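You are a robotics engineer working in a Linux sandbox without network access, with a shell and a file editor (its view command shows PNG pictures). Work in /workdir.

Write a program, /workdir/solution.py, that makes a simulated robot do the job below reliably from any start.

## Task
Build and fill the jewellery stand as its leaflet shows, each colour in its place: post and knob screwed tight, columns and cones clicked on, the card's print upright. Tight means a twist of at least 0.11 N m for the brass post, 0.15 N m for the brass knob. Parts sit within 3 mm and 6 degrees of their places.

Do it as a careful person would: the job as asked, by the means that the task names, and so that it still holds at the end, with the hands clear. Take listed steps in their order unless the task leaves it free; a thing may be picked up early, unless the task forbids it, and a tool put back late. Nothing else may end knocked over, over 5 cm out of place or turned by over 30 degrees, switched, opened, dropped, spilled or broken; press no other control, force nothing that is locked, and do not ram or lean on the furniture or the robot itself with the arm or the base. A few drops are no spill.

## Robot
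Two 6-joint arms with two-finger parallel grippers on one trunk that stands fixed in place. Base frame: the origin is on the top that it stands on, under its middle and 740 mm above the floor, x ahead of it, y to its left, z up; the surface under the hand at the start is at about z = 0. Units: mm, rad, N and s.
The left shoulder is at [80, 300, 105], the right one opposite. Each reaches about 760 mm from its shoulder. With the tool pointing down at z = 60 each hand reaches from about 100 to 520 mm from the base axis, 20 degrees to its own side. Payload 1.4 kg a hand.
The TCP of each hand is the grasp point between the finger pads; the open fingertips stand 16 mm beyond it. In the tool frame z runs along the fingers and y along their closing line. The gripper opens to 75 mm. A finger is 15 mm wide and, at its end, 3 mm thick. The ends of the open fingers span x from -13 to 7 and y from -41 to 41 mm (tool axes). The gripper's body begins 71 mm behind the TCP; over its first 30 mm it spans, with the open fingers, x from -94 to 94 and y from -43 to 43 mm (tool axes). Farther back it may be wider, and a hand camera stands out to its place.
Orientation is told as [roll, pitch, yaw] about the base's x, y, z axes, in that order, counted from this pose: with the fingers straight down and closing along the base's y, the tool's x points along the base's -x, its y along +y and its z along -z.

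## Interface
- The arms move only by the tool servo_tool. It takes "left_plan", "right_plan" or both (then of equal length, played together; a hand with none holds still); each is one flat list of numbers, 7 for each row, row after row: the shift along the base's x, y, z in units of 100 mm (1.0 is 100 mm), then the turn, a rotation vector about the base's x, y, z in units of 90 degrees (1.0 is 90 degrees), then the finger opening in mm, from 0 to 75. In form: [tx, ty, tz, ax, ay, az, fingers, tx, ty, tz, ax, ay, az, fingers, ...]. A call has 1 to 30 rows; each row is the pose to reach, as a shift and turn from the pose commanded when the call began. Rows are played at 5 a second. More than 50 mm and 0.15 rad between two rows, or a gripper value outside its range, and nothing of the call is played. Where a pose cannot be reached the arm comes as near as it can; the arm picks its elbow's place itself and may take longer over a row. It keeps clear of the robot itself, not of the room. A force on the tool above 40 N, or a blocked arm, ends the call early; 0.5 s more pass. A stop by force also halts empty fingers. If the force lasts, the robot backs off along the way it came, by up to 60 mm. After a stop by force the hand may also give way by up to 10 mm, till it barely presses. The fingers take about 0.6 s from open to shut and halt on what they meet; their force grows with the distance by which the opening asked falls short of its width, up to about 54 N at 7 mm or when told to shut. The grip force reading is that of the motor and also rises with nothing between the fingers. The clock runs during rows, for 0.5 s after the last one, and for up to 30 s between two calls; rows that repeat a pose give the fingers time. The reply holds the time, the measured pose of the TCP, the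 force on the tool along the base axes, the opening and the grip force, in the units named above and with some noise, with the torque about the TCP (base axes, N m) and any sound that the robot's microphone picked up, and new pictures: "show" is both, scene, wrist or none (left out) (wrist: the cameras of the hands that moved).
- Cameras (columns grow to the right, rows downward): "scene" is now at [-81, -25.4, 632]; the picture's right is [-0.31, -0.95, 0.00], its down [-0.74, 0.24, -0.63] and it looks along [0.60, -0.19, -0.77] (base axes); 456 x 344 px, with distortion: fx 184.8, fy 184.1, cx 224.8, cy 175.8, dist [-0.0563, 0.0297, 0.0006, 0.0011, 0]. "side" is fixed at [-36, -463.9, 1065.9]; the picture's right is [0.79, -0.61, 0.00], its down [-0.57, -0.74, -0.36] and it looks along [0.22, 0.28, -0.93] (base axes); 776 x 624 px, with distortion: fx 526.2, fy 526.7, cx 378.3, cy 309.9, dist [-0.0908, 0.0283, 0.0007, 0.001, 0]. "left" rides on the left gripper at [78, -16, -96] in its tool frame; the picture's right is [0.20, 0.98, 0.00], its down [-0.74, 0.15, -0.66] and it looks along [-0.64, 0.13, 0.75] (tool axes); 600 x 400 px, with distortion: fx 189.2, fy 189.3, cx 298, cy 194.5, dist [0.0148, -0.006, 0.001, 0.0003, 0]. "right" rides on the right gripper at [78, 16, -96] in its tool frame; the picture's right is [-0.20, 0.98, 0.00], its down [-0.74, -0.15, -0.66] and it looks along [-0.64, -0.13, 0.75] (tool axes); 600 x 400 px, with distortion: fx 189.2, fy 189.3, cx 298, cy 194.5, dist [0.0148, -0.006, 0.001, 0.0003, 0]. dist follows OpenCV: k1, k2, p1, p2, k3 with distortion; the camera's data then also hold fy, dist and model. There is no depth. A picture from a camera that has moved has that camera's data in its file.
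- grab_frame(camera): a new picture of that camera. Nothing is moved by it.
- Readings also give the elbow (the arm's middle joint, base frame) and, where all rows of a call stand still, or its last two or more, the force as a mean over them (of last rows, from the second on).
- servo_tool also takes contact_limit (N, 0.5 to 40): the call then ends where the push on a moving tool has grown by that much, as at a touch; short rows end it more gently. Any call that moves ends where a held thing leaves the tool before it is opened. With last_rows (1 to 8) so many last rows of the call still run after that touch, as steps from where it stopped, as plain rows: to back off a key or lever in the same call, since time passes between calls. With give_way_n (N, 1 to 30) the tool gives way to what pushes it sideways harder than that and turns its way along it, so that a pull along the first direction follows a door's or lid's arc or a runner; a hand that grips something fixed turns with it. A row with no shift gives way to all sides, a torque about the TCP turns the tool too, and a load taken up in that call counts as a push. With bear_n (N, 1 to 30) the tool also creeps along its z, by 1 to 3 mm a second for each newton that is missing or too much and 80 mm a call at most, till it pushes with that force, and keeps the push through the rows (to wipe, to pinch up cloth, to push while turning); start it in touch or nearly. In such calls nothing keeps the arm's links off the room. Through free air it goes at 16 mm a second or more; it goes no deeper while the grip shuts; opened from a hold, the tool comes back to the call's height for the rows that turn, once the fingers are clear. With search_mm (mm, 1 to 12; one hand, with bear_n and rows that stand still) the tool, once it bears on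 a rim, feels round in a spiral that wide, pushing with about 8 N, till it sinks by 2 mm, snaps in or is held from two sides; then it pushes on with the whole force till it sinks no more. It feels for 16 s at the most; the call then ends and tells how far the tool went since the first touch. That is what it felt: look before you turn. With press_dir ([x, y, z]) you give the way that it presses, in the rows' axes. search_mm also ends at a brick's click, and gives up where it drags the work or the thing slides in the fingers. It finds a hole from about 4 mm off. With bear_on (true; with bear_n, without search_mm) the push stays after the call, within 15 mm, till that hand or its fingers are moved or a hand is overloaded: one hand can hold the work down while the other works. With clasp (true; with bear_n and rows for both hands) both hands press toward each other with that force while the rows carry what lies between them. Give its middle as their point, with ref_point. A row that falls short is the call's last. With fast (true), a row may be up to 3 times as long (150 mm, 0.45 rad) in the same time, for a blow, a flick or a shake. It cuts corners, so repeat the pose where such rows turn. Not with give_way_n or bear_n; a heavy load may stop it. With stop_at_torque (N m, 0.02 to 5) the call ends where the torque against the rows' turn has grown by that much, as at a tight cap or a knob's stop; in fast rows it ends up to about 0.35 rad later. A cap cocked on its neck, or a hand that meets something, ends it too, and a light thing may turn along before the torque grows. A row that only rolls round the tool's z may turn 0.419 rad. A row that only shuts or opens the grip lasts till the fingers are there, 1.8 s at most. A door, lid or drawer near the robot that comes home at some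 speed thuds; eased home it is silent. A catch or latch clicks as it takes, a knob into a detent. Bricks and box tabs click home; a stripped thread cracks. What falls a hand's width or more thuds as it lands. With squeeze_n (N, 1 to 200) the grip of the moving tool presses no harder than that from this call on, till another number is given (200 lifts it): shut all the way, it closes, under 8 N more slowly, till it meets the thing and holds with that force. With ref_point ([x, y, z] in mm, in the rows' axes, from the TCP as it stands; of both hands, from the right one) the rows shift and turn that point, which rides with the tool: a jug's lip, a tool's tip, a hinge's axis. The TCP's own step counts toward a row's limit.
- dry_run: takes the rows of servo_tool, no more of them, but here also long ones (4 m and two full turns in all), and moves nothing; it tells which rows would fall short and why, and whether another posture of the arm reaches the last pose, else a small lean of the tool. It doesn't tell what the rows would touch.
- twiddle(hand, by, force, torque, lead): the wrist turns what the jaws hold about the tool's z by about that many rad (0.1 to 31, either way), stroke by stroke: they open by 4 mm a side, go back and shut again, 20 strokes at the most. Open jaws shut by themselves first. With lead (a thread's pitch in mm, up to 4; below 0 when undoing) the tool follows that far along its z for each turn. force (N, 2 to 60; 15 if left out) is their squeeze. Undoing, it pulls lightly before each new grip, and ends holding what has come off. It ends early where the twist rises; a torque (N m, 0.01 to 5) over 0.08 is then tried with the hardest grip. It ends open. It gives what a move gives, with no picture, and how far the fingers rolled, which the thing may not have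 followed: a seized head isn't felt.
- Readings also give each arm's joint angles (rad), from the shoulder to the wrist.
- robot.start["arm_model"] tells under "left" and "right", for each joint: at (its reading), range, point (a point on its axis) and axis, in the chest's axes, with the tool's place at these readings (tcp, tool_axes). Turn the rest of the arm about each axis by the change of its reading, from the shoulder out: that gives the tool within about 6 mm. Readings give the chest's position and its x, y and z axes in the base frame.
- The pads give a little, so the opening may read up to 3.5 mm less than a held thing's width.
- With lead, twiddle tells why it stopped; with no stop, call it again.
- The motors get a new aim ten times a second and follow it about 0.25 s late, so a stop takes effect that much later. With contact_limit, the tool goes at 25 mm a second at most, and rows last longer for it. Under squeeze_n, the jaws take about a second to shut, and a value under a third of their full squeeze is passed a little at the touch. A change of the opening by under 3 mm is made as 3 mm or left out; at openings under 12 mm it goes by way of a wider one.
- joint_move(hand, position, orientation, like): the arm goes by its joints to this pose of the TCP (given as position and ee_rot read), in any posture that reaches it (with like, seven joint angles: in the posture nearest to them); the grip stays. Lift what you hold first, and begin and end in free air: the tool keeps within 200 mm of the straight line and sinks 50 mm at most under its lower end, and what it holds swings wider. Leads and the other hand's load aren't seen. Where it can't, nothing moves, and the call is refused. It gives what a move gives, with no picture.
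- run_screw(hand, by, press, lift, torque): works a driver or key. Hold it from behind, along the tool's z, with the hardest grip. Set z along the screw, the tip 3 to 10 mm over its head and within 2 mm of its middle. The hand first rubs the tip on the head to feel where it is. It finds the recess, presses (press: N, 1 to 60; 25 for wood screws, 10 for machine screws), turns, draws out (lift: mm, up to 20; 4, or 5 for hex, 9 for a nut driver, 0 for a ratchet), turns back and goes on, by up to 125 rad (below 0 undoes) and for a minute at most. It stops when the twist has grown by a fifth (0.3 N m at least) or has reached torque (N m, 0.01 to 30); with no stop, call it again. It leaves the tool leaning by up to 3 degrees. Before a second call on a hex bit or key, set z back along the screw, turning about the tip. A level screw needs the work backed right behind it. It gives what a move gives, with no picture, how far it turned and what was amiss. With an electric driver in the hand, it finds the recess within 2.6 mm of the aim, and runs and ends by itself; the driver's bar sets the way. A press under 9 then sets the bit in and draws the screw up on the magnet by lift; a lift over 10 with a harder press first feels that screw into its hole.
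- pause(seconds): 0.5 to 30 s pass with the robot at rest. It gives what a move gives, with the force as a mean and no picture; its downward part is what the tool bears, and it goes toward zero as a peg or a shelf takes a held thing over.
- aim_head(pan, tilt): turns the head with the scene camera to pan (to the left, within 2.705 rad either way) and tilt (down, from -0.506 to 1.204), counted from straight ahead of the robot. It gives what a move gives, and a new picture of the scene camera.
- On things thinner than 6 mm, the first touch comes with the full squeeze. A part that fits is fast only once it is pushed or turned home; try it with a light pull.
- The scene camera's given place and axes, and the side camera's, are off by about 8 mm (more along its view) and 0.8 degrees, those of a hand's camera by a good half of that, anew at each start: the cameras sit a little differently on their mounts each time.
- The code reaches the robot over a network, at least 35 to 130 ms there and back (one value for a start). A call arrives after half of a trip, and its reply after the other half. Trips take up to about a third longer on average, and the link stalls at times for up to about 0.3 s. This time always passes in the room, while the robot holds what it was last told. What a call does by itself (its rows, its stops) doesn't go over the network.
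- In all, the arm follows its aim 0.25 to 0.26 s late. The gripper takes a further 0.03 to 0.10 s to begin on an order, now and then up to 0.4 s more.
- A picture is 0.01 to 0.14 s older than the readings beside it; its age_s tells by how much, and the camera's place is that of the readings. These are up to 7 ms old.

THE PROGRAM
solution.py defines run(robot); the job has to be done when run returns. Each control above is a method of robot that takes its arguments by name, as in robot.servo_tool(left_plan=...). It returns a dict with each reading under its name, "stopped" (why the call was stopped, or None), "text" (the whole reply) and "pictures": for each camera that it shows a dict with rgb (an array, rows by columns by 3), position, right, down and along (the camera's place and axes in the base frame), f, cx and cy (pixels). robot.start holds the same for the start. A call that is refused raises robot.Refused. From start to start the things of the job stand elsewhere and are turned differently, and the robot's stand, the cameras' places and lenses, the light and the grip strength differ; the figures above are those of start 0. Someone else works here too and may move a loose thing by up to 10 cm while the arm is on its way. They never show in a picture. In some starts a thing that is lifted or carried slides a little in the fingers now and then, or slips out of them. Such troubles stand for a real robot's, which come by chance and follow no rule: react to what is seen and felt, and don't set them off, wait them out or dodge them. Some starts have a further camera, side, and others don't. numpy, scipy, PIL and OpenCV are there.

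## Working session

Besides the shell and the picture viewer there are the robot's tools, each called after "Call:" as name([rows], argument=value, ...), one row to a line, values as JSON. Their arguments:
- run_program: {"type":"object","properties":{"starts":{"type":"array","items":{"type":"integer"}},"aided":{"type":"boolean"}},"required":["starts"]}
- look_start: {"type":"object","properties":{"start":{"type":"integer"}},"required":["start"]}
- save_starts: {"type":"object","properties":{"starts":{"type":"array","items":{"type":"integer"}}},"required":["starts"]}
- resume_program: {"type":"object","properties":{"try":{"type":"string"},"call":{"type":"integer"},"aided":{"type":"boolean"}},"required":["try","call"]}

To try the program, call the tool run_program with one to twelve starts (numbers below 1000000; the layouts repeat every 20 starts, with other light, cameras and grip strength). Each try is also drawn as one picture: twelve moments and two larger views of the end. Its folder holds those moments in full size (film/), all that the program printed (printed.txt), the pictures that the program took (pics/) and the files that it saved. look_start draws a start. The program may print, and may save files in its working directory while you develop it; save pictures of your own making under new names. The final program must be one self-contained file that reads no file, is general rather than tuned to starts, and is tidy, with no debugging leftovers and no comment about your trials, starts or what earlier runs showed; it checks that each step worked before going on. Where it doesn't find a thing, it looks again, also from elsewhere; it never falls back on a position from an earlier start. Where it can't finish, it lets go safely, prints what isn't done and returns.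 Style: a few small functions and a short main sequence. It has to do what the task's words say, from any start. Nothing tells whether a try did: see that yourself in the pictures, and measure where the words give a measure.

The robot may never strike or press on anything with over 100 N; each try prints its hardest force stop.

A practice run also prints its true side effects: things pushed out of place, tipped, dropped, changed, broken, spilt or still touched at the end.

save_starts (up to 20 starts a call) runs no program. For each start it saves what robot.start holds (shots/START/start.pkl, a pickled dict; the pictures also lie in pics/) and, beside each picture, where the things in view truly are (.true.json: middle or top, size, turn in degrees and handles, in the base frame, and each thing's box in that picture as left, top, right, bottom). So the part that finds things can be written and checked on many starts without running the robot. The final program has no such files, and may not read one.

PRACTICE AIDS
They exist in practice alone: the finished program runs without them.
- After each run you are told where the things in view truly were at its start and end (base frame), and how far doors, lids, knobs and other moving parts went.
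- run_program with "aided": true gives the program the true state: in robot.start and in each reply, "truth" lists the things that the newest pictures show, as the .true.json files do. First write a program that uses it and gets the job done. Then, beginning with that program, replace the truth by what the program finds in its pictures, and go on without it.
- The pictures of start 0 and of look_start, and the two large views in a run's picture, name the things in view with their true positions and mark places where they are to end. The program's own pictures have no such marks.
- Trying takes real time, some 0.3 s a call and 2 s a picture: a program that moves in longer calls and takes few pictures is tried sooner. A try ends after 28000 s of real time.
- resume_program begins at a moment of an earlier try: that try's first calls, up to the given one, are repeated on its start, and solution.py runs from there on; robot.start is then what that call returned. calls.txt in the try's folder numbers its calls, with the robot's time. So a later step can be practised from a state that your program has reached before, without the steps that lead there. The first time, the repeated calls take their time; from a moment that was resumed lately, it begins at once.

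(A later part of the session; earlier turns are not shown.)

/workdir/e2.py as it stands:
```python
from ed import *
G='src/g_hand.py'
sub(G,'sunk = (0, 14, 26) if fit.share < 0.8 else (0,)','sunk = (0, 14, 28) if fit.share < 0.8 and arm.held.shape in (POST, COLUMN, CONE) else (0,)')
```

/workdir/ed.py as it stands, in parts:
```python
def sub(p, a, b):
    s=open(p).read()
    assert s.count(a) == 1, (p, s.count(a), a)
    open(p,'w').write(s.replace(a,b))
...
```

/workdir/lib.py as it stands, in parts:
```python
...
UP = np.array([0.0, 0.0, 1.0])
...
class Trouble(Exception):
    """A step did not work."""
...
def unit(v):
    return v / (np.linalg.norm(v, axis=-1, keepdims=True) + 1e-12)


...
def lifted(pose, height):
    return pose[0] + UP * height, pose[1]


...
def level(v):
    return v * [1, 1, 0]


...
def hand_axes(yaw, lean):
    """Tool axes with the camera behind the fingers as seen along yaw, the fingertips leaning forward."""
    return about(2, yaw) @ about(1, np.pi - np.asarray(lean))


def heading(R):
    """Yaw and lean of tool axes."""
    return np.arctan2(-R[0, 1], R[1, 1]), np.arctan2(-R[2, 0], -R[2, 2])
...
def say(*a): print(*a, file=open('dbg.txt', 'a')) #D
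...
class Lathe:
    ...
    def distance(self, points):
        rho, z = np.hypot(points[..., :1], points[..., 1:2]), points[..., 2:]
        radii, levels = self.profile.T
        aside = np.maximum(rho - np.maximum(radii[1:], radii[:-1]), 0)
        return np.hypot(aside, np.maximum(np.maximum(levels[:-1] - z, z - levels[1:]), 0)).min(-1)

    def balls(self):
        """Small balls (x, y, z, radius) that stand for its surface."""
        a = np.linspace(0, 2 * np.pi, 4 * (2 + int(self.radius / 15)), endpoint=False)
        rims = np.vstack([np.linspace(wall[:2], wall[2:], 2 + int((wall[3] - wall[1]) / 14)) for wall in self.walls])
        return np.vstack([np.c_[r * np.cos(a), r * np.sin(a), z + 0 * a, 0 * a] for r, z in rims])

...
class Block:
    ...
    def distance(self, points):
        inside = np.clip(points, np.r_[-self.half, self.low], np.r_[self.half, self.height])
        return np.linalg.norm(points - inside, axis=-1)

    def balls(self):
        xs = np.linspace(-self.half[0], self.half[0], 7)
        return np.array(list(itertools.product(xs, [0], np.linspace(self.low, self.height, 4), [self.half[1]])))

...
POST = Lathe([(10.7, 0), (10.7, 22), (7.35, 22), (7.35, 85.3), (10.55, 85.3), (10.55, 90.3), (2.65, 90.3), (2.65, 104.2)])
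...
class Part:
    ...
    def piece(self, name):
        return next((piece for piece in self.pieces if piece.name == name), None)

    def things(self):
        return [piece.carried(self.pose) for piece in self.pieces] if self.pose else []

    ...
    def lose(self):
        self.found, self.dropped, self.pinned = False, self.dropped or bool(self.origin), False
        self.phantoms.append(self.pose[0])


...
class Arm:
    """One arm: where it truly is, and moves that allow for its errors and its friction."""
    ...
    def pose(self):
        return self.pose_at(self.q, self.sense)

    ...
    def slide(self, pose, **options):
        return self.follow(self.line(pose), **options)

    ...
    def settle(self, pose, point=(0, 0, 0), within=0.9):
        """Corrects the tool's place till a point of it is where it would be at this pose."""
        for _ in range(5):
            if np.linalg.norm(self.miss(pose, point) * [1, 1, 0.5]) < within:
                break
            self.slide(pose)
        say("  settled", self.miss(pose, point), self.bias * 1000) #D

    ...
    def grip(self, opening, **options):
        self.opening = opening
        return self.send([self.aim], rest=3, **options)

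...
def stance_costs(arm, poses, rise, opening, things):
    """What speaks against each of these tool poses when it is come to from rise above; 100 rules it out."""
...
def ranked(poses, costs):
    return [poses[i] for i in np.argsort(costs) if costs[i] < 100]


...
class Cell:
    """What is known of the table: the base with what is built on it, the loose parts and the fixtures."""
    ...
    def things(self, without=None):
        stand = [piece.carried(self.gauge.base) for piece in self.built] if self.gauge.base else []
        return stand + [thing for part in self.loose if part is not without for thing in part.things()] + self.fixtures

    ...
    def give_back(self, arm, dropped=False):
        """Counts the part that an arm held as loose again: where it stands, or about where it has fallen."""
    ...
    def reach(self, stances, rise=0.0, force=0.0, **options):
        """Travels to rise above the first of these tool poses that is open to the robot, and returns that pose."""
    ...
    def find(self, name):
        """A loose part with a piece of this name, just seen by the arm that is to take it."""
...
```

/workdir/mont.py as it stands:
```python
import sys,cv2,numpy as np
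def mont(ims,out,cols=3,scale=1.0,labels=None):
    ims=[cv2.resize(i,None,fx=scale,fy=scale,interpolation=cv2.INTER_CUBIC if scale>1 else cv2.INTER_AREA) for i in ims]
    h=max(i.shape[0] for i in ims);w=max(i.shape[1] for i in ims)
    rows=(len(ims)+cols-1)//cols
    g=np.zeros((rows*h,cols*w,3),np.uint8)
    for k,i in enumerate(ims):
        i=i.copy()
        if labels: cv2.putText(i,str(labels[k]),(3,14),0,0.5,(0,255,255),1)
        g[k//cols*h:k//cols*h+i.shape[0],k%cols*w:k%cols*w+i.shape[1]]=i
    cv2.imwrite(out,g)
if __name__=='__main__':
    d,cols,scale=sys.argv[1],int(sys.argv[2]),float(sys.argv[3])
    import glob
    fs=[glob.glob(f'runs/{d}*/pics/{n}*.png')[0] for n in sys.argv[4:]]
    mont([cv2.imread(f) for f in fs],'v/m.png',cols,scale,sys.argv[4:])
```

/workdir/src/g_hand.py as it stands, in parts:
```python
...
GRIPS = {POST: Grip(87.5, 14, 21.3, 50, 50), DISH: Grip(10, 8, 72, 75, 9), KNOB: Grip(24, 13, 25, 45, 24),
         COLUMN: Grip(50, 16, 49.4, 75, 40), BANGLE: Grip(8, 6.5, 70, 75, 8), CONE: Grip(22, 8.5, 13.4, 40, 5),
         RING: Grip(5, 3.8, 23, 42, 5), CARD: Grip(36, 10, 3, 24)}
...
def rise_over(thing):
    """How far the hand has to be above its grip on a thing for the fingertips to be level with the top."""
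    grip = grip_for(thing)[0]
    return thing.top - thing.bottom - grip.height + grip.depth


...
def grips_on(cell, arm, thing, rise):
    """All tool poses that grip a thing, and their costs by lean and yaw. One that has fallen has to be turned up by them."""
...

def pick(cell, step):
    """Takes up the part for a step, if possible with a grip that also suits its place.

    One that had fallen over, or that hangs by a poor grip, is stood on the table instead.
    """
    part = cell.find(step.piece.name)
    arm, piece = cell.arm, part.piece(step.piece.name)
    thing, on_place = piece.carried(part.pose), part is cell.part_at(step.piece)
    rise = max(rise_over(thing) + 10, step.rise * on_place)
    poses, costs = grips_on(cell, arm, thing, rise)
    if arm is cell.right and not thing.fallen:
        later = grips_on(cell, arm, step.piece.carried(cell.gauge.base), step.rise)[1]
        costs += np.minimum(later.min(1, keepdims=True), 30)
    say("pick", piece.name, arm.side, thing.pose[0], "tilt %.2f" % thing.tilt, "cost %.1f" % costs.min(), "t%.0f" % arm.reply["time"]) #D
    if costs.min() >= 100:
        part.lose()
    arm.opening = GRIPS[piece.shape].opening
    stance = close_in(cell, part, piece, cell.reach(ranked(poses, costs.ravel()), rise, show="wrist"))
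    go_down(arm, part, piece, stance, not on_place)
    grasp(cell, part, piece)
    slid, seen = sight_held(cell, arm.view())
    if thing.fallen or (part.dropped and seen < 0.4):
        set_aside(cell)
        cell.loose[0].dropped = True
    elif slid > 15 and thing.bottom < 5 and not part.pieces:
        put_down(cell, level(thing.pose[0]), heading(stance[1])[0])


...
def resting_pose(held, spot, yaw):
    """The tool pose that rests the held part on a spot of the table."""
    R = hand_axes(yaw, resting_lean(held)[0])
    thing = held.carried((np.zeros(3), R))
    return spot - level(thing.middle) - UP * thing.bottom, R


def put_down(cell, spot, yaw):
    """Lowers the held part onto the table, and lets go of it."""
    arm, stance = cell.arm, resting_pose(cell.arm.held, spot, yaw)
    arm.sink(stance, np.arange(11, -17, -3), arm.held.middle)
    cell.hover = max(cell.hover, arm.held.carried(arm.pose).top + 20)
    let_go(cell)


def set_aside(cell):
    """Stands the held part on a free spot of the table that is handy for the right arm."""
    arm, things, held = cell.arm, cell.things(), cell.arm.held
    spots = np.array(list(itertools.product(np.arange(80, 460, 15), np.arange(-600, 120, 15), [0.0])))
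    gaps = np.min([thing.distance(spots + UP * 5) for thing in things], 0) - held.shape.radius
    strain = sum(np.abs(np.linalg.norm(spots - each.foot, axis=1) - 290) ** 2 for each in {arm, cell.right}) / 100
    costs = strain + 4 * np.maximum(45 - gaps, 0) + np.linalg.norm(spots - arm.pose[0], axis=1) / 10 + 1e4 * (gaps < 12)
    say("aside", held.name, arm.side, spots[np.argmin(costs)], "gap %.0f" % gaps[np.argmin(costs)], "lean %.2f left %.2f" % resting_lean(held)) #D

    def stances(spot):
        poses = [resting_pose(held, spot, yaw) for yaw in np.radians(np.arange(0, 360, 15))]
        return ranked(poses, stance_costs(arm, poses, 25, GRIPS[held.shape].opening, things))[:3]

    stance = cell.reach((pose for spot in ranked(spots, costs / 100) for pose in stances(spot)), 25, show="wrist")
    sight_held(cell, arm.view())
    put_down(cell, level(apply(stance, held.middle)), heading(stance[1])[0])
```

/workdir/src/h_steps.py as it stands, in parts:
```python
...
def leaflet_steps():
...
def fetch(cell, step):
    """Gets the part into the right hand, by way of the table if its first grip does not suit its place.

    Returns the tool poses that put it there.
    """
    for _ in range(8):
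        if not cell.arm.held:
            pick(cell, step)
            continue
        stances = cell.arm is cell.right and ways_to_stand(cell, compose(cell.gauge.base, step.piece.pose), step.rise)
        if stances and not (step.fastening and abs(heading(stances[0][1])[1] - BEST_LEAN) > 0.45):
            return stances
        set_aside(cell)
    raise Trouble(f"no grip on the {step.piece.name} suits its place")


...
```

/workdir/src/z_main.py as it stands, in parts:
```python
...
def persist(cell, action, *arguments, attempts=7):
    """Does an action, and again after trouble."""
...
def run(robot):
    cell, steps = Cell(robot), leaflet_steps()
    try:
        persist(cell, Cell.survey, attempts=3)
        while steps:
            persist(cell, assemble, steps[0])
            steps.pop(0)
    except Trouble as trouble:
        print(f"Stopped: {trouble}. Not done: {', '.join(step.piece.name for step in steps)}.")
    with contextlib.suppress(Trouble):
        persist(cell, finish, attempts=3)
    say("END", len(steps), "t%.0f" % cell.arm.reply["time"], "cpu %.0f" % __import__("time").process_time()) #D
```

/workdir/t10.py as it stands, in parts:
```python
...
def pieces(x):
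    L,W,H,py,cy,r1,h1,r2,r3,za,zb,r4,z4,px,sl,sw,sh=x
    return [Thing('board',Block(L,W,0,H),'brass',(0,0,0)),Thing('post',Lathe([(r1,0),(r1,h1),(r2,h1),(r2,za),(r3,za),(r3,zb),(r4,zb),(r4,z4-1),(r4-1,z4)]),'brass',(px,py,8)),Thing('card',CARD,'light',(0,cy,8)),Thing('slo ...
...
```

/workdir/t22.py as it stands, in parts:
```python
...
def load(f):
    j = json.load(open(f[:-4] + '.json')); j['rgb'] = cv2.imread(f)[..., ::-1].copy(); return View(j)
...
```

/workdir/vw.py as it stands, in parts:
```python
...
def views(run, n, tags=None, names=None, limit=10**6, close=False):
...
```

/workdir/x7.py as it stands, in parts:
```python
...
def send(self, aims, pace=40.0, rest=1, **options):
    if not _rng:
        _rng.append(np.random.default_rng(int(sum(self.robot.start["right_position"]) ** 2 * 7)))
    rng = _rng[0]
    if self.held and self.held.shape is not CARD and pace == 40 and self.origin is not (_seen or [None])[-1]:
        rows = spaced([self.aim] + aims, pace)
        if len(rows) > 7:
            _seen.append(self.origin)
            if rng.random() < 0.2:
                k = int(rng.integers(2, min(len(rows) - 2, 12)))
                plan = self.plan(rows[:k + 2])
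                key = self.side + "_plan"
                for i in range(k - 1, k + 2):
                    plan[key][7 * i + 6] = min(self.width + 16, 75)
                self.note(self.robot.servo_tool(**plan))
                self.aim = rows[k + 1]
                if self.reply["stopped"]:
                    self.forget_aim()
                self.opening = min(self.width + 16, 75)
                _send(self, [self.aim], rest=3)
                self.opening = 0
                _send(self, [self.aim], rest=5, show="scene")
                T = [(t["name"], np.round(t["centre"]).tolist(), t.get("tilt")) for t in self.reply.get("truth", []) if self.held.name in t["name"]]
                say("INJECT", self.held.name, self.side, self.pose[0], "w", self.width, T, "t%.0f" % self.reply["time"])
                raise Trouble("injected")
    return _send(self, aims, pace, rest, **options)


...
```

```bash
cd /workdir && cat > an9.py <<'E'
import os,sys,glob,types
os.environ['OMP_NUM_THREADS']='1'
from vw import *
st=pickle.load(open('shots/0/start.pkl','rb'))
arm=Arm(types.SimpleNamespace(start=st),'right')
for n,t in ((62,160),(67,190)):
    V=[v for v in views('033',n,['search']) if v.t>t]
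    T=V[0].k['things']; post=[x for x in T if x.name=='post'][0]
    print(n,V[0].t,post.pose[0],post.middle,post.tilt)
    def cost(things):
        cell=types.SimpleNamespace(things=lambda:things)
        return grips_on(cell,arm,post,rise_over(post)+10)[1].min()
    near=sorted([x for x in T if x is not post],key=lambda x:x.distance(post.balls[:,:3]).min())[:6]
    print(' all',cost(T))
    for i,x in enumerate(near):
        print(' ',x.name,x.pose[0],'gap %.0f'%x.distance(post.balls[:,:3]).min(),'without %.1f'%cost([y for y in T if y is not x]),'only %.1f'%cost([x]),'cum %.1f'%cost([y for y in T if y not in near[:i+1] or y.name in('slab','leaflet')]))
    for op in (50,36,30):
      for w in (35,45,50,60,70):
        GRIPS[POST].opening=op; GRIPS[POST].waist=w
        print('   op',op,'waist',w,'%.1f'%cost(T),'fixed only %.1f'%cost([y for y in T if y.name not in('cone','column','dish','knob')]))
    GRIPS[POST].opening=50; GRIPS[POST].waist=50
E
python3 an9.py
```

```text
62 184.8 [ 450.1 -475.3   10.1] [ 428.6 -522.7   10.7] 1.5599652040628764
 all 128.03823995463296
  column [ 446.5 -448.    -0.6] gap 0 without 128.0 only 3.7 cum 128.0
  column [ 454.7 -548.8   -0.3] gap 3 without 7.1 only 128.0 cum 7.1
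  dish [ 356.4 -511.2   -1.3] gap 25 without 128.0 only 7.1 cum 3.7
  leaflet [ 581.1 -301.1  133.6] gap 36 without 128.0 only 3.7 cum 3.7
  cone [ 382.5 -435.1   -0.1] gap 54 without 128.0 only 3.7 cum 3.7
  slab [ 336.  -236.2   -0. ] gap 105 without 128.0 only 3.7 cum 3.7
   op 50 waist 35 129.5 fixed only 4.2
   op 50 waist 45 128.5 fixed only 3.3
   op 50 waist 50 128.0 fixed only 3.7
   op 50 waist 60 126.9 fixed only 2.6
   op 50 waist 70 121.5 fixed only 2.2
   op 36 waist 35 129.5 fixed only 4.2
   op 36 waist 45 128.5 fixed only 3.3
   op 36 waist 50 128.0 fixed only 3.7
   op 36 waist 60 126.2 fixed only 2.6
   op 36 waist 70 121.5 fixed only 2.2
   op 30 waist 35 129.5 fixed only 4.2
   op 30 waist 45 128.5 fixed only 3.3
   op 30 waist 50 128.0 fixed only 3.7
   op 30 waist 60 125.0 fixed only 2.6
   op 30 waist 70 120.0 fixed only 2.2
67 206.9 [ 432.2 -426.    11.9] [ 442.  -374.8   11.1] 1.5866418354483167
 all 115.68164804597217
  column [ 455.4 -448.8    0.4] gap 0 without 115.7 only 2.9 cum 115.7
  cone [ 466.4 -378.4    0.4] gap 5 without 8.2 only 115.7 cum 8.2
  slab [ 329.1 -243.8   -0. ] gap 20 without 115.7 only 8.2 cum 8.2
  leaflet [ 588.6 -174.   134.3] gap 58 without 115.7 only 2.7 cum 8.2
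  dish [ 356.9 -508.9   -0.2] gap 70 without 115.7 only 2.7 cum 8.2
  peg [ 359.5 -345.3   18. ] gap 73 without 115.7 only 2.7 cum 8.2
   op 50 waist 35 117.4 fixed only 10.3
   op 50 waist 45 117.1 fixed only 8.7
   op 50 waist 50 115.7 fixed only 8.2
   op 50 waist 60 114.5 fixed only 6.8
   op 50 waist 70 111.7 fixed only 5.9
   op 36 waist 35 117.9 fixed only 5.3
   op 36 waist 45 117.1 fixed only 4.3
   op 36 waist 50 115.9 fixed only 4.0
   op 36 waist 60 114.5 fixed only 3.4
   op 36 waist 70 111.4 fixed only 2.8
   op 30 waist 35 117.9 fixed only 4.0
   op 30 waist 45 117.1 fixed only 3.3
   op 30 waist 50 115.5 fixed only 3.2
   op 30 waist 60 113.9 fixed only 2.7
   op 30 waist 70 111.4 fixed only 2.2
```

```bash
cd /workdir && cat > e3.py <<'E'
from ed import *
G,H='src/g_hand.py','src/h_steps.py'
sub(G,'''def pick(cell, step):
    """Takes up the part for a step, if possible with a grip that also suits its place.

    One that had fallen over, or that hangs by a poor grip, is stood on the table instead.
    """
    part = cell.find(step.piece.name)
''','''def make_room(cell, thing):
    """Sets aside the nearest loose part that stands close by a fallen thing; tells whether there was one."""
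    options = [(part.things()[0].distance(thing.middle), part, step) for part in cell.loose for step in leaflet_steps()
               if part.found and part.pieces[0].name == step.piece.name and not part.things()[0].fallen]
    gap, part, step = min(options, key=lambda option: option[0], default=(np.inf, None, None))
    say("room", gap, step and step.piece.name) #D
    if gap < 70:
        pick(cell, step, part)
        if cell.arm.held:
            set_aside(cell)
    return gap < 70


def pick(cell, step, part):
    """Takes up the part for a step, if possible with a grip that also suits its place.

    One that had fallen over, or that hangs by a poor grip, is stood on the table instead.
    """
''')
sub(G,'''    if costs.min() >= 100:
        part.lose()
''','''    if costs.min() >= 100:
        if thing.fallen and make_room(cell, thing):
            return
        part.lose()
''')
sub(G,'''    gaps = np.min([thing.distance(spots + UP * 5) for thing in things], 0) - held.shape.radius
''','''    gaps = np.min([thing.distance(spots + UP * 5) - 30 * thing.fallen for thing in things], 0) - held.shape.radius
''')
sub(H,'''            pick(cell, step)
''','''            pick(cell, step, cell.find(step.piece.name))
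''')
sub(H,'''    for _ in range(8):
        if not cell.arm.held:''','''    for _ in range(10):
        if not cell.arm.held:''')
E
python3 e3.py; grep -n "fallen" src/*.py | cut -c1-150
```

```text
src/b_shapes.py:214:    def fallen(self):
src/f_cell.py:45:        """Counts the part that an arm held as loose again: where it stands, or about where it has fallen."""
src/f_cell.py:189:            fit = locate(view, [piece], pose, piece.at(pose).doubt(4, 1.5, 0.03 * piece.at(pose).fallen + 0.004, 0.08), others)
src/f_cell.py:241:        tilt, turn = (0.04, 0.08) if thing.fallen else (0.004, doubt / 200)
src/g_hand.py:9:    The fingers come to it with this opening. If it has fallen over, they take it at its waist.
src/g_hand.py:39:    if not thing.fallen:
src/g_hand.py:51:    if thing.fallen and thing.tilt < np.pi - 0.25:
src/g_hand.py:82:    """All tool poses that grip a thing, and their costs by lean and yaw. One that has fallen has to be turned up by them."""
src/g_hand.py:86:    if thing.fallen or grip.height < 15:
src/g_hand.py:88:    if thing.fallen:
src/g_hand.py:183:    """Sets aside the nearest loose part that stands close by a fallen thing; tells whether there was one."""
src/g_hand.py:185:               if part.found and part.pieces[0].name == step.piece.name and not part.things()[0].fallen]
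src/g_hand.py:198:    One that had fallen over, or that hangs by a poor grip, is stood on the table instead.
src/g_hand.py:204:    if arm is cell.right and not thing.fallen:
src/g_hand.py:209:        if thing.fallen and make_room(cell, thing):
src/g_hand.py:217:    if thing.fallen or (part.dropped and seen < 0.4):
src/g_hand.py:258:    gaps = np.min([thing.distance(spots + UP * 5) - 30 * thing.fallen for thing in things], 0) - held.shape.radius
```

```bash
cd /workdir && cat > x15.py <<'E'
import os, traceback
def drop(cell, step, rng):
    if not cell.arm.held: pick(cell, step, cell.find(step.piece.name))
    arm = cell.arm
    things = cell.things()
    spots = np.array(list(itertools.product(np.arange(150, 460, 15), np.arange(-600, 150, 15), [0.0])))
    gaps = np.min([t.distance(spots + UP * 5) for t in things], 0)
    gaps[abs(np.linalg.norm(spots - arm.foot, axis=1) - 320) > 70] = 0
    spot = spots[np.argmax(gaps + rng.uniform(0, 10, len(gaps)))]; yaw = np.arctan2(*(spot - arm.foot)[1::-1])
    R = lambda d: hand_axes(yaw + d, 1.25)
    cell.reach([(spot + UP * h - level(R(d) @ arm.held.middle), R(d)) for h in (70, 90, 120) for d in (0, .5, -.5)])
    say("DROP", step.piece.name, arm.pose[0], "t%.0f" % arm.reply["time"])
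    arm.grip(75); cell.give_back(arm, dropped=True)
def hem(cell, step, side):
    post = cell.find("post").things()[0] if not cell.arm.held else [p for p in cell.loose if p.piece("post")][0].things()[0]
    if not cell.arm.held: pick(cell, step, cell.find(step.piece.name))
    arm = cell.arm
    spot = level(post.middle) + side * unit(np.cross(UP, post.pose[1][:, 2])) * (arm.held.shape.radius + 14)
    poses = [resting_pose(arm.held, spot, yaw) for yaw in np.radians(np.arange(0, 360, 15))]
    stance = cell.reach(ranked(poses, stance_costs(arm, poses, 25, GRIPS[arm.held.shape].opening, cell.things())), 25)
    put_down(cell, spot, heading(stance[1])[0])
    say("HEMMED", step.piece.name, spot, post.middle, post.tilt)
mode = {}
_go, _sight, _click, _locate = go_down, sight_held, click_on, locate
def go_down(arm, part, piece, stance, on_floor):
    _go(arm, part, piece, stance, on_floor)
    if mode.pop("high", 0):
        believed = part.pose
        arm.slide(lifted(stance, 23)); arm.settle(lifted(stance, 23))
        part.pose = lifted(believed, 23); mode["skip"] = 1
        say("INJECT high grip")
def sight_held(cell, view):
    if mode.pop("skip", 0): return 0, 1
    if mode.get("blind"): return 0, 1
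    return _sight(cell, view)
def click_on(arm, stance):
    _click(arm, stance)
    if mode.pop("click", 0): raise Trouble("injected after click")
_recover = recover
def recover(cell):
    mode.pop("blind", 0); _recover(cell)
def run(robot):
    cell = Cell(robot); rng = np.random.default_rng(int(sum(robot.start["right_position"]) ** 2))
    L = leaflet_steps(); S = {s.piece.name: s for s in L}
    try:
        persist(cell, Cell.survey, attempts=2)
        try:
            persist(cell, drop, S["post"], rng, attempts=2)
            persist(cell, hem, S["column"], 1, attempts=2)
            if rng.random() < 0.6: persist(cell, hem, S["cone"], -1, attempts=1)
        except Trouble as t:
            say("SETUP", t); persist(cell, finish, attempts=2)
        try:
            persist(cell, fetch, S["post"], attempts=4)
            say("GOT post t%.0f" % cell.arm.reply["time"])
            persist(cell, set_aside, attempts=1)
        except Trouble as t:
            say("FAILED post", t); persist(cell, finish, attempts=2)
        for step, m in ((L[3], dict(high=1)), (L[4], dict(high=1, blind=1)), (L[11], dict(click=1))):
            mode.update(m)
            persist(cell, assemble, step)
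            say("GOT", step.piece.name, m, "t%.0f" % cell.arm.reply["time"])
        persist(cell, finish, attempts=2)
    except Exception: say("CRASH", traceback.format_exc()[-900:])
    say("END", "t%.0f" % cell.arm.reply["time"], "cpu %.0f" % __import__("time").process_time())
E
cat src/z_main.py x15.py > x7.py && ./build.sh x7.py
```

```text
(no output)
```

Call:
run_program(starts=[62,64,67,71,73,76])

```text
start 62: the program ran to its end; ended at 995 s after 693 calls; force stops 0; side effects: none; picture: runs/034_start62/film.png
truly, at the start (base frame, mm): marble base middle [328.0, -236.0, 19.0], turned -73.0 degrees; red bangle middle [496.0, 6.0, 8.0], turned 174.0 degrees; yellow bangle middle [207.0, 5.0, 8.0], turned -163.0 degrees; green bangle middle [359.0, 114.0, 8.0], turned -180.0 degrees; blue bangle middle [212.0, 112.0, 8.0], turned 175.0 degrees; white bangle middle [463.0, 116.0, 8.0], turned -159.0 degrees; purple bangle middle [318.0, 5.0, 8.0], turned -166.0 degrees; gold ring middle [297.0, 196.0, 5.0], turned -169.0 degrees; pink ring middle [390.0, 234.0, 5.0], turned -171.0 degrees; teal ring middle [210.0, 230.0, 5.0], turned 180.0 degrees; trinket dish middle [349.0, -510.0, 8.0], turned -162.0 degrees; price card middle [182.0, -661.0, 31.0], turned -53.0 degrees; bangle column middle [438.0, -447.0, 41.0], turned -86.0 degrees; bangle column middle [446.0, -546.0, 41.0], turned -116.0 degrees; ring cone middle [218.0, -448.0, 22.0], turned -101.0 degrees; ring cone middle [305.0, -435.0, 22.0], turned -90.0 degrees
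truly, at the end (base frame, mm): marble base middle [328.0, -236.0, 19.0], turned -73.0 degrees; red bangle middle [496.0, 6.0, 8.0], turned 174.0 degrees; yellow bangle middle [207.0, 5.0, 8.0], turned -163.0 degrees; green bangle middle [359.0, 114.0, 8.0], turned -180.0 degrees; blue bangle middle [212.0, 112.0, 8.0], turned 175.0 degrees; white bangle middle [463.0, 116.0, 8.0], turned -159.0 degrees; purple bangle middle [318.0, 5.0, 8.0], turned -166.0 degrees; gold ring middle [297.0, 196.0, 5.0], turned -169.0 degrees; pink ring middle [390.0, 234.0, 5.0], turned -171.0 degrees; teal ring middle [210.0, 230.0, 5.0], turned 180.0 degrees; trinket dish middle [349.0, -510.0, 8.0], turned -162.0 degrees; price card middle [182.0, -661.0, 31.0], turned -53.0 degrees; bangle column middle [438.0, -447.0, 41.0], turned -86.0 degrees; bangle column middle [75.0, -585.0, 41.0], turned -124.0 degrees; ring cone middle [255.0, -509.0, 22.0], turned -102.0 degrees; ring cone middle [305.0, -435.0, 22.0], turned -90.0 degrees

start 64: the program ran to its end; ended at 689 s after 403 calls; force stops 1, the hardest at 40 N; side effects: none; picture: runs/034_start64/film.png
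truly, at the start (base frame, mm): marble base middle [330.0, -241.0, 19.0], turned -80.0 degrees; red bangle middle [486.0, 3.0, 8.0], turned -159.0 degrees; yellow bangle middle [179.0, -26.0, 8.0], turned 177.0 degrees; green bangle middle [350.0, 104.0, 8.0], turned -176.0 degrees; blue bangle middle [252.0, 96.0, 8.0], turned 179.0 degrees; white bangle middle [459.0, 130.0, 8.0], turned 163.0 degrees; purple bangle middle [356.0, -15.0, 8.0], turned 174.0 degrees; gold ring middle [388.0, 233.0, 5.0], turned 164.0 degrees; pink ring middle [328.0, 220.0, 5.0], turned -176.0 degrees; teal ring middle [169.0, 173.0, 5.0], turned -145.0 degrees; trinket dish middle [315.0, -521.0, 8.0], turned 159.0 degrees; price card middle [281.0, -639.0, 31.0], turned -110.0 degrees; bangle column middle [450.0, -445.0, 41.0], turned -90.0 degrees; bangle column middle [431.0, -581.0, 41.0], turned -67.0 degrees; ring cone middle [134.0, -326.0, 22.0], turned -74.0 degrees; ring cone middle [282.0, -435.0, 22.0], turned -91.0 degrees
truly, at the end (base frame, mm): marble base middle [330.0, -241.0, 19.0], turned -80.0 degrees; red bangle middle [486.0, 3.0, 8.0], turned -159.0 degrees; yellow bangle middle [179.0, -26.0, 8.0], turned 177.0 degrees; green bangle middle [350.0, 104.0, 8.0], turned -176.0 degrees; blue bangle middle [252.0, 96.0, 8.0], turned 179.0 degrees; white bangle middle [459.0, 130.0, 8.0], turned 163.0 degrees; purple bangle middle [356.0, -15.0, 8.0], turned 174.0 degrees; gold ring middle [388.0, 233.0, 5.0], turned 164.0 degrees; pink ring middle [328.0, 220.0, 5.0], turned -176.0 degrees; teal ring middle [169.0, 173.0, 5.0], turned -145.0 degrees; trinket dish middle [315.0, -521.0, 8.0], turned 159.0 degrees; price card middle [280.0, -638.0, 31.0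], turned -110.0 degrees; bangle column middle [348.0, -137.0, 59.0], turned -61.0 degrees; bangle column middle [382.0, -334.0, 59.0], turned -23.0 degrees; ring cone middle [134.0, -326.0, 22.0], turned -74.0 degrees; ring cone middle [282.0, -435.0, 22.0], turned -91.0 degrees

start 67: the program ran to its end; ended at 712 s after 377 calls; force stops 2, the hardest at 40 N; side effects: none; picture: runs/034_start67/film.png
truly, at the start (base frame, mm): marble base middle [317.0, -242.0, 19.0], turned -92.0 degrees; red bangle middle [446.0, -14.0, 8.0], turned 178.0 degrees; yellow bangle middle [118.0, -36.0, 8.0], turned 175.0 degrees; green bangle middle [352.0, 95.0, 8.0], turned 177.0 degrees; blue bangle middle [179.0, 84.0, 8.0], turned -169.0 degrees; white bangle middle [448.0, 121.0, 8.0], turned 171.0 degrees; purple bangle middle [311.0, -27.0, 8.0], turned 174.0 degrees; gold ring middle [298.0, 172.0, 5.0], turned 174.0 degrees; pink ring middle [397.0, 232.0, 5.0], turned 152.0 degrees; teal ring middle [140.0, 184.0, 5.0], turned -149.0 degrees; trinket dish middle [346.0, -504.0, 8.0], turned -178.0 degrees; price card middle [355.0, -627.0, 31.0], turned -117.0 degrees; bangle column middle [445.0, -444.0, 41.0], turned -77.0 degrees; bangle column middle [572.0, -454.0, 41.0], turned -101.0 degrees; ring cone middle [221.0, -446.0, 22.0], turned -53.0 degrees; ring cone middle [195.0, -349.0, 22.0], turned -98.0 degrees
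truly, at the end (base frame, mm): marble base middle [317.0, -242.0, 19.0], turned -92.0 degrees; red bangle middle [446.0, -14.0, 8.0], turned 178.0 degrees; yellow bangle middle [118.0, -36.0, 8.0], turned 175.0 degrees; green bangle middle [352.0, 95.0, 8.0], turned 177.0 degrees; blue bangle middle [179.0, 84.0, 8.0], turned -169.0 degrees; white bangle middle [448.0, 121.0, 8.0], turned 171.0 degrees; purple bangle middle [311.0, -27.0, 8.0], turned 174.0 degrees; gold ring middle [298.0, 172.0, 5.0], turned 174.0 degrees; pink ring middle [397.0, 232.0, 5.0], turned 152.0 degrees; teal ring middle [140.0, 184.0, 5.0], turned -149.0 degrees; trinket dish middle [346.0, -504.0, 8.0], turned -178.0 degrees; price card middle [355.0, -626.0, 31.0], turned -117.0 degrees; bangle column middle [357.0, -143.0, 59.0], turned -31.0 degrees; bangle column middle [348.0, -343.0, 59.0], turned -145.0 degrees; ring cone middle [221.0, -446.0, 22.0], turned -53.0 degrees; ring cone middle [272.0, -130.0, 40.0], turned -66.0 degrees

start 71: the program ran to its end; ended at 824 s after 412 calls; force stops 0; side effects: none; picture: runs/034_start71/film.png
truly, at the start (base frame, mm): marble base middle [333.0, -231.0, 19.0], turned -92.0 degrees; red bangle middle [450.0, -4.0, 8.0], turned 176.0 degrees; yellow bangle middle [143.0, 7.0, 8.0], turned -173.0 degrees; green bangle middle [346.0, 111.0, 8.0], turned 168.0 degrees; blue bangle middle [206.0, 122.0, 8.0], turned -178.0 degrees; white bangle middle [454.0, 138.0, 8.0], turned 169.0 degrees; purple bangle middle [342.0, -19.0, 8.0], turned 168.0 degrees; gold ring middle [421.0, 209.0, 5.0], turned 161.0 degrees; pink ring middle [349.0, 191.0, 5.0], turned 158.0 degrees; teal ring middle [184.0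, 225.0, 5.0], turned -150.0 degrees; trinket dish middle [328.0, -524.0, 8.0], turned -163.0 degrees; bangle column middle [446.0, -440.0, 41.0], turned -84.0 degrees; bangle column middle [458.0, -543.0, 41.0], turned -109.0 degrees; ring cone middle [169.0, -301.0, 22.0], turned -76.0 degrees; ring cone middle [322.0, -419.0, 22.0], turned -87.0 degrees; ring cone middle [366.0, -432.0, 22.0], turned -94.0 degrees
truly, at the end (base frame, mm): marble base middle [333.0, -231.0, 19.0], turned -92.0 degrees; red bangle middle [450.0, -4.0, 8.0], turned 176.0 degrees; yellow bangle middle [143.0, 7.0, 8.0], turned -173.0 degrees; green bangle middle [346.0, 111.0, 8.0], turned 168.0 degrees; blue bangle middle [206.0, 122.0, 8.0], turned -178.0 degrees; white bangle middle [454.0, 138.0, 8.0], turned 169.0 degrees; purple bangle middle [342.0, -19.0, 8.0], turned 168.0 degrees; gold ring middle [421.0, 209.0, 5.0], turned 161.0 degrees; pink ring middle [349.0, 191.0, 5.0], turned 158.0 degrees; teal ring middle [184.0, 225.0, 5.0], turned -150.0 degrees; trinket dish middle [328.0, -524.0, 8.0], turned -163.0 degrees; price card middle [265.0, -663.0, 31.0], turned -104.0 degrees; bangle column middle [371.0, -132.0, 59.0], turned -41.0 degrees; bangle column middle [365.0, -332.0, 59.0], turned -94.0 degrees; ring cone middle [287.0, -120.0, 40.0], turned 28.0 degrees; ring cone middle [322.0, -419.0, 22.0], turned -87.0 degrees

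start 73: the program ran to its end; ended at 894 s after 500 calls; force stops 2, the hardest at 40 N; side effects: none; picture: runs/034_start73/film.png
truly, at the start (base frame, mm): marble base middle [259.0, -238.0, 19.0], turned -81.0 degrees; red bangle middle [449.0, -44.0, 8.0], turned -172.0 degrees; yellow bangle middle [239.0, -9.0, 8.0], turned -171.0 degrees; green bangle middle [347.0, 117.0, 8.0], turned -171.0 degrees; blue bangle middle [133.0, 70.0, 8.0], turned 174.0 degrees; white bangle middle [483.0, 70.0, 8.0], turned 169.0 degrees; purple bangle middle [355.0, -3.0, 8.0], turned 178.0 degrees; gold ring middle [216.0, 126.0, 5.0], turned 169.0 degrees; pink ring middle [419.0, 155.0, 5.0], turned 154.0 degrees; teal ring middle [296.0, 234.0, 5.0], turned -168.0 degrees; trinket dish middle [288.0, -507.0, 8.0], turned -179.0 degrees; price card middle [321.0, -648.0, 31.0], turned -76.0 degrees; bangle column middle [441.0, -365.0, 41.0], turned -110.0 degrees; bangle column middle [463.0, -468.0, 41.0], turned -93.0 degrees; ring cone middle [179.0, -460.0, 22.0], turned -105.0 degrees; ring cone middle [311.0, -433.0, 22.0], turned -100.0 degrees
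truly, at the end (base frame, mm): marble base middle [259.0, -238.0, 19.0], turned -81.0 degrees; red bangle middle [449.0, -44.0, 8.0], turned -172.0 degrees; yellow bangle middle [239.0, -9.0, 8.0], turned -171.0 degrees; green bangle middle [347.0, 117.0, 8.0], turned -171.0 degrees; blue bangle middle [133.0, 70.0, 8.0], turned 174.0 degrees; white bangle middle [483.0, 70.0, 8.0], turned 169.0 degrees; purple bangle middle [355.0, -3.0, 8.0], turned 178.0 degrees; gold ring middle [216.0, 126.0, 5.0], turned 169.0 degrees; pink ring middle [419.0, 155.0, 5.0], turned 154.0 degrees; teal ring middle [296.0, 234.0, 5.0], turned -168.0 degrees; trinket dish middle [288.0, -507.0, 8.0], turned -179.0 degrees; price card middle [321.0, -648.0, 31.0], turned -76.0 degrees; bangle column middle [309.0, -331.0, 59.0], turned -98.0 degrees; bangle column middle [278.0, -133.0, 59.0], turned -49.0 degrees; ring cone middle [193.0, -136.0, 40.0], turned 29.0 degrees; ring cone middle [311.0, -433.0, 22.0], turned -100.0 degrees

start 76: the program ran to its end; ended at 720 s after 387 calls; force stops 1, the hardest at 40 N; side effects: none; picture: runs/034_start76/film.png
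truly, at the start (base frame, mm): marble base middle [309.0, -233.0, 19.0], turned -78.0 degrees; red bangle middle [447.0, 0.0, 8.0], turned 152.0 degrees; yellow bangle middle [205.0, -14.0, 8.0], turned 177.0 degrees; green bangle middle [336.0, 127.0, 8.0], turned 180.0 degrees; blue bangle middle [229.0, 107.0, 8.0], turned -159.0 degrees; white bangle middle [565.0, 19.0, 8.0], turned 177.0 degrees; purple bangle middle [345.0, -4.0, 8.0], turned 171.0 degrees; gold ring middle [414.0, 133.0, 5.0], turned 164.0 degrees; pink ring middle [427.0, 192.0, 5.0], turned 178.0 degrees; teal ring middle [233.0, 189.0, 5.0], turned -178.0 degrees; trinket dish middle [288.0, -515.0, 8.0], turned 149.0 degrees; price card middle [326.0, -661.0, 31.0], turned -95.0 degrees; bangle column middle [467.0, -407.0, 41.0], turned -91.0 degrees; bangle column middle [422.0, -536.0, 41.0], turned -112.0 degrees; ring cone middle [145.0, -334.0, 22.0], turned -69.0 degrees; ring cone middle [293.0, -433.0, 22.0], turned -106.0 degrees
truly, at the end (base frame, mm): marble base middle [309.0, -233.0, 19.0], turned -78.0 degrees; red bangle middle [447.0, 0.0, 8.0], turned 152.0 degrees; yellow bangle middle [205.0, -14.0, 8.0], turned 177.0 degrees; green bangle middle [336.0, 127.0, 8.0], turned 180.0 degrees; blue bangle middle [229.0, 107.0, 8.0], turned -159.0 degrees; white bangle middle [565.0, 19.0, 8.0], turned 177.0 degrees; purple bangle middle [345.0, -4.0, 8.0], turned 171.0 degrees; gold ring middle [414.0, 133.0, 5.0], turned 164.0 degrees; pink ring middle [427.0, 192.0, 5.0], turned 178.0 degrees; teal ring middle [233.0, 189.0, 5.0], turned -178.0 degrees; trinket dish middle [289.0, -515.0, 8.0], turned 149.0 degrees; price card middle [325.0, -660.0, 31.0],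 turned -95.0 degrees; bangle column middle [364.0, -324.0, 59.0], turned -95.0 degrees; bangle column middle [323.0, -128.0, 59.0], turned -48.0 degrees; ring cone middle [145.0, -334.0, 22.0], turned -69.0 degrees; ring cone middle [293.0, -433.0, 22.0], turned -106.0 degrees
```

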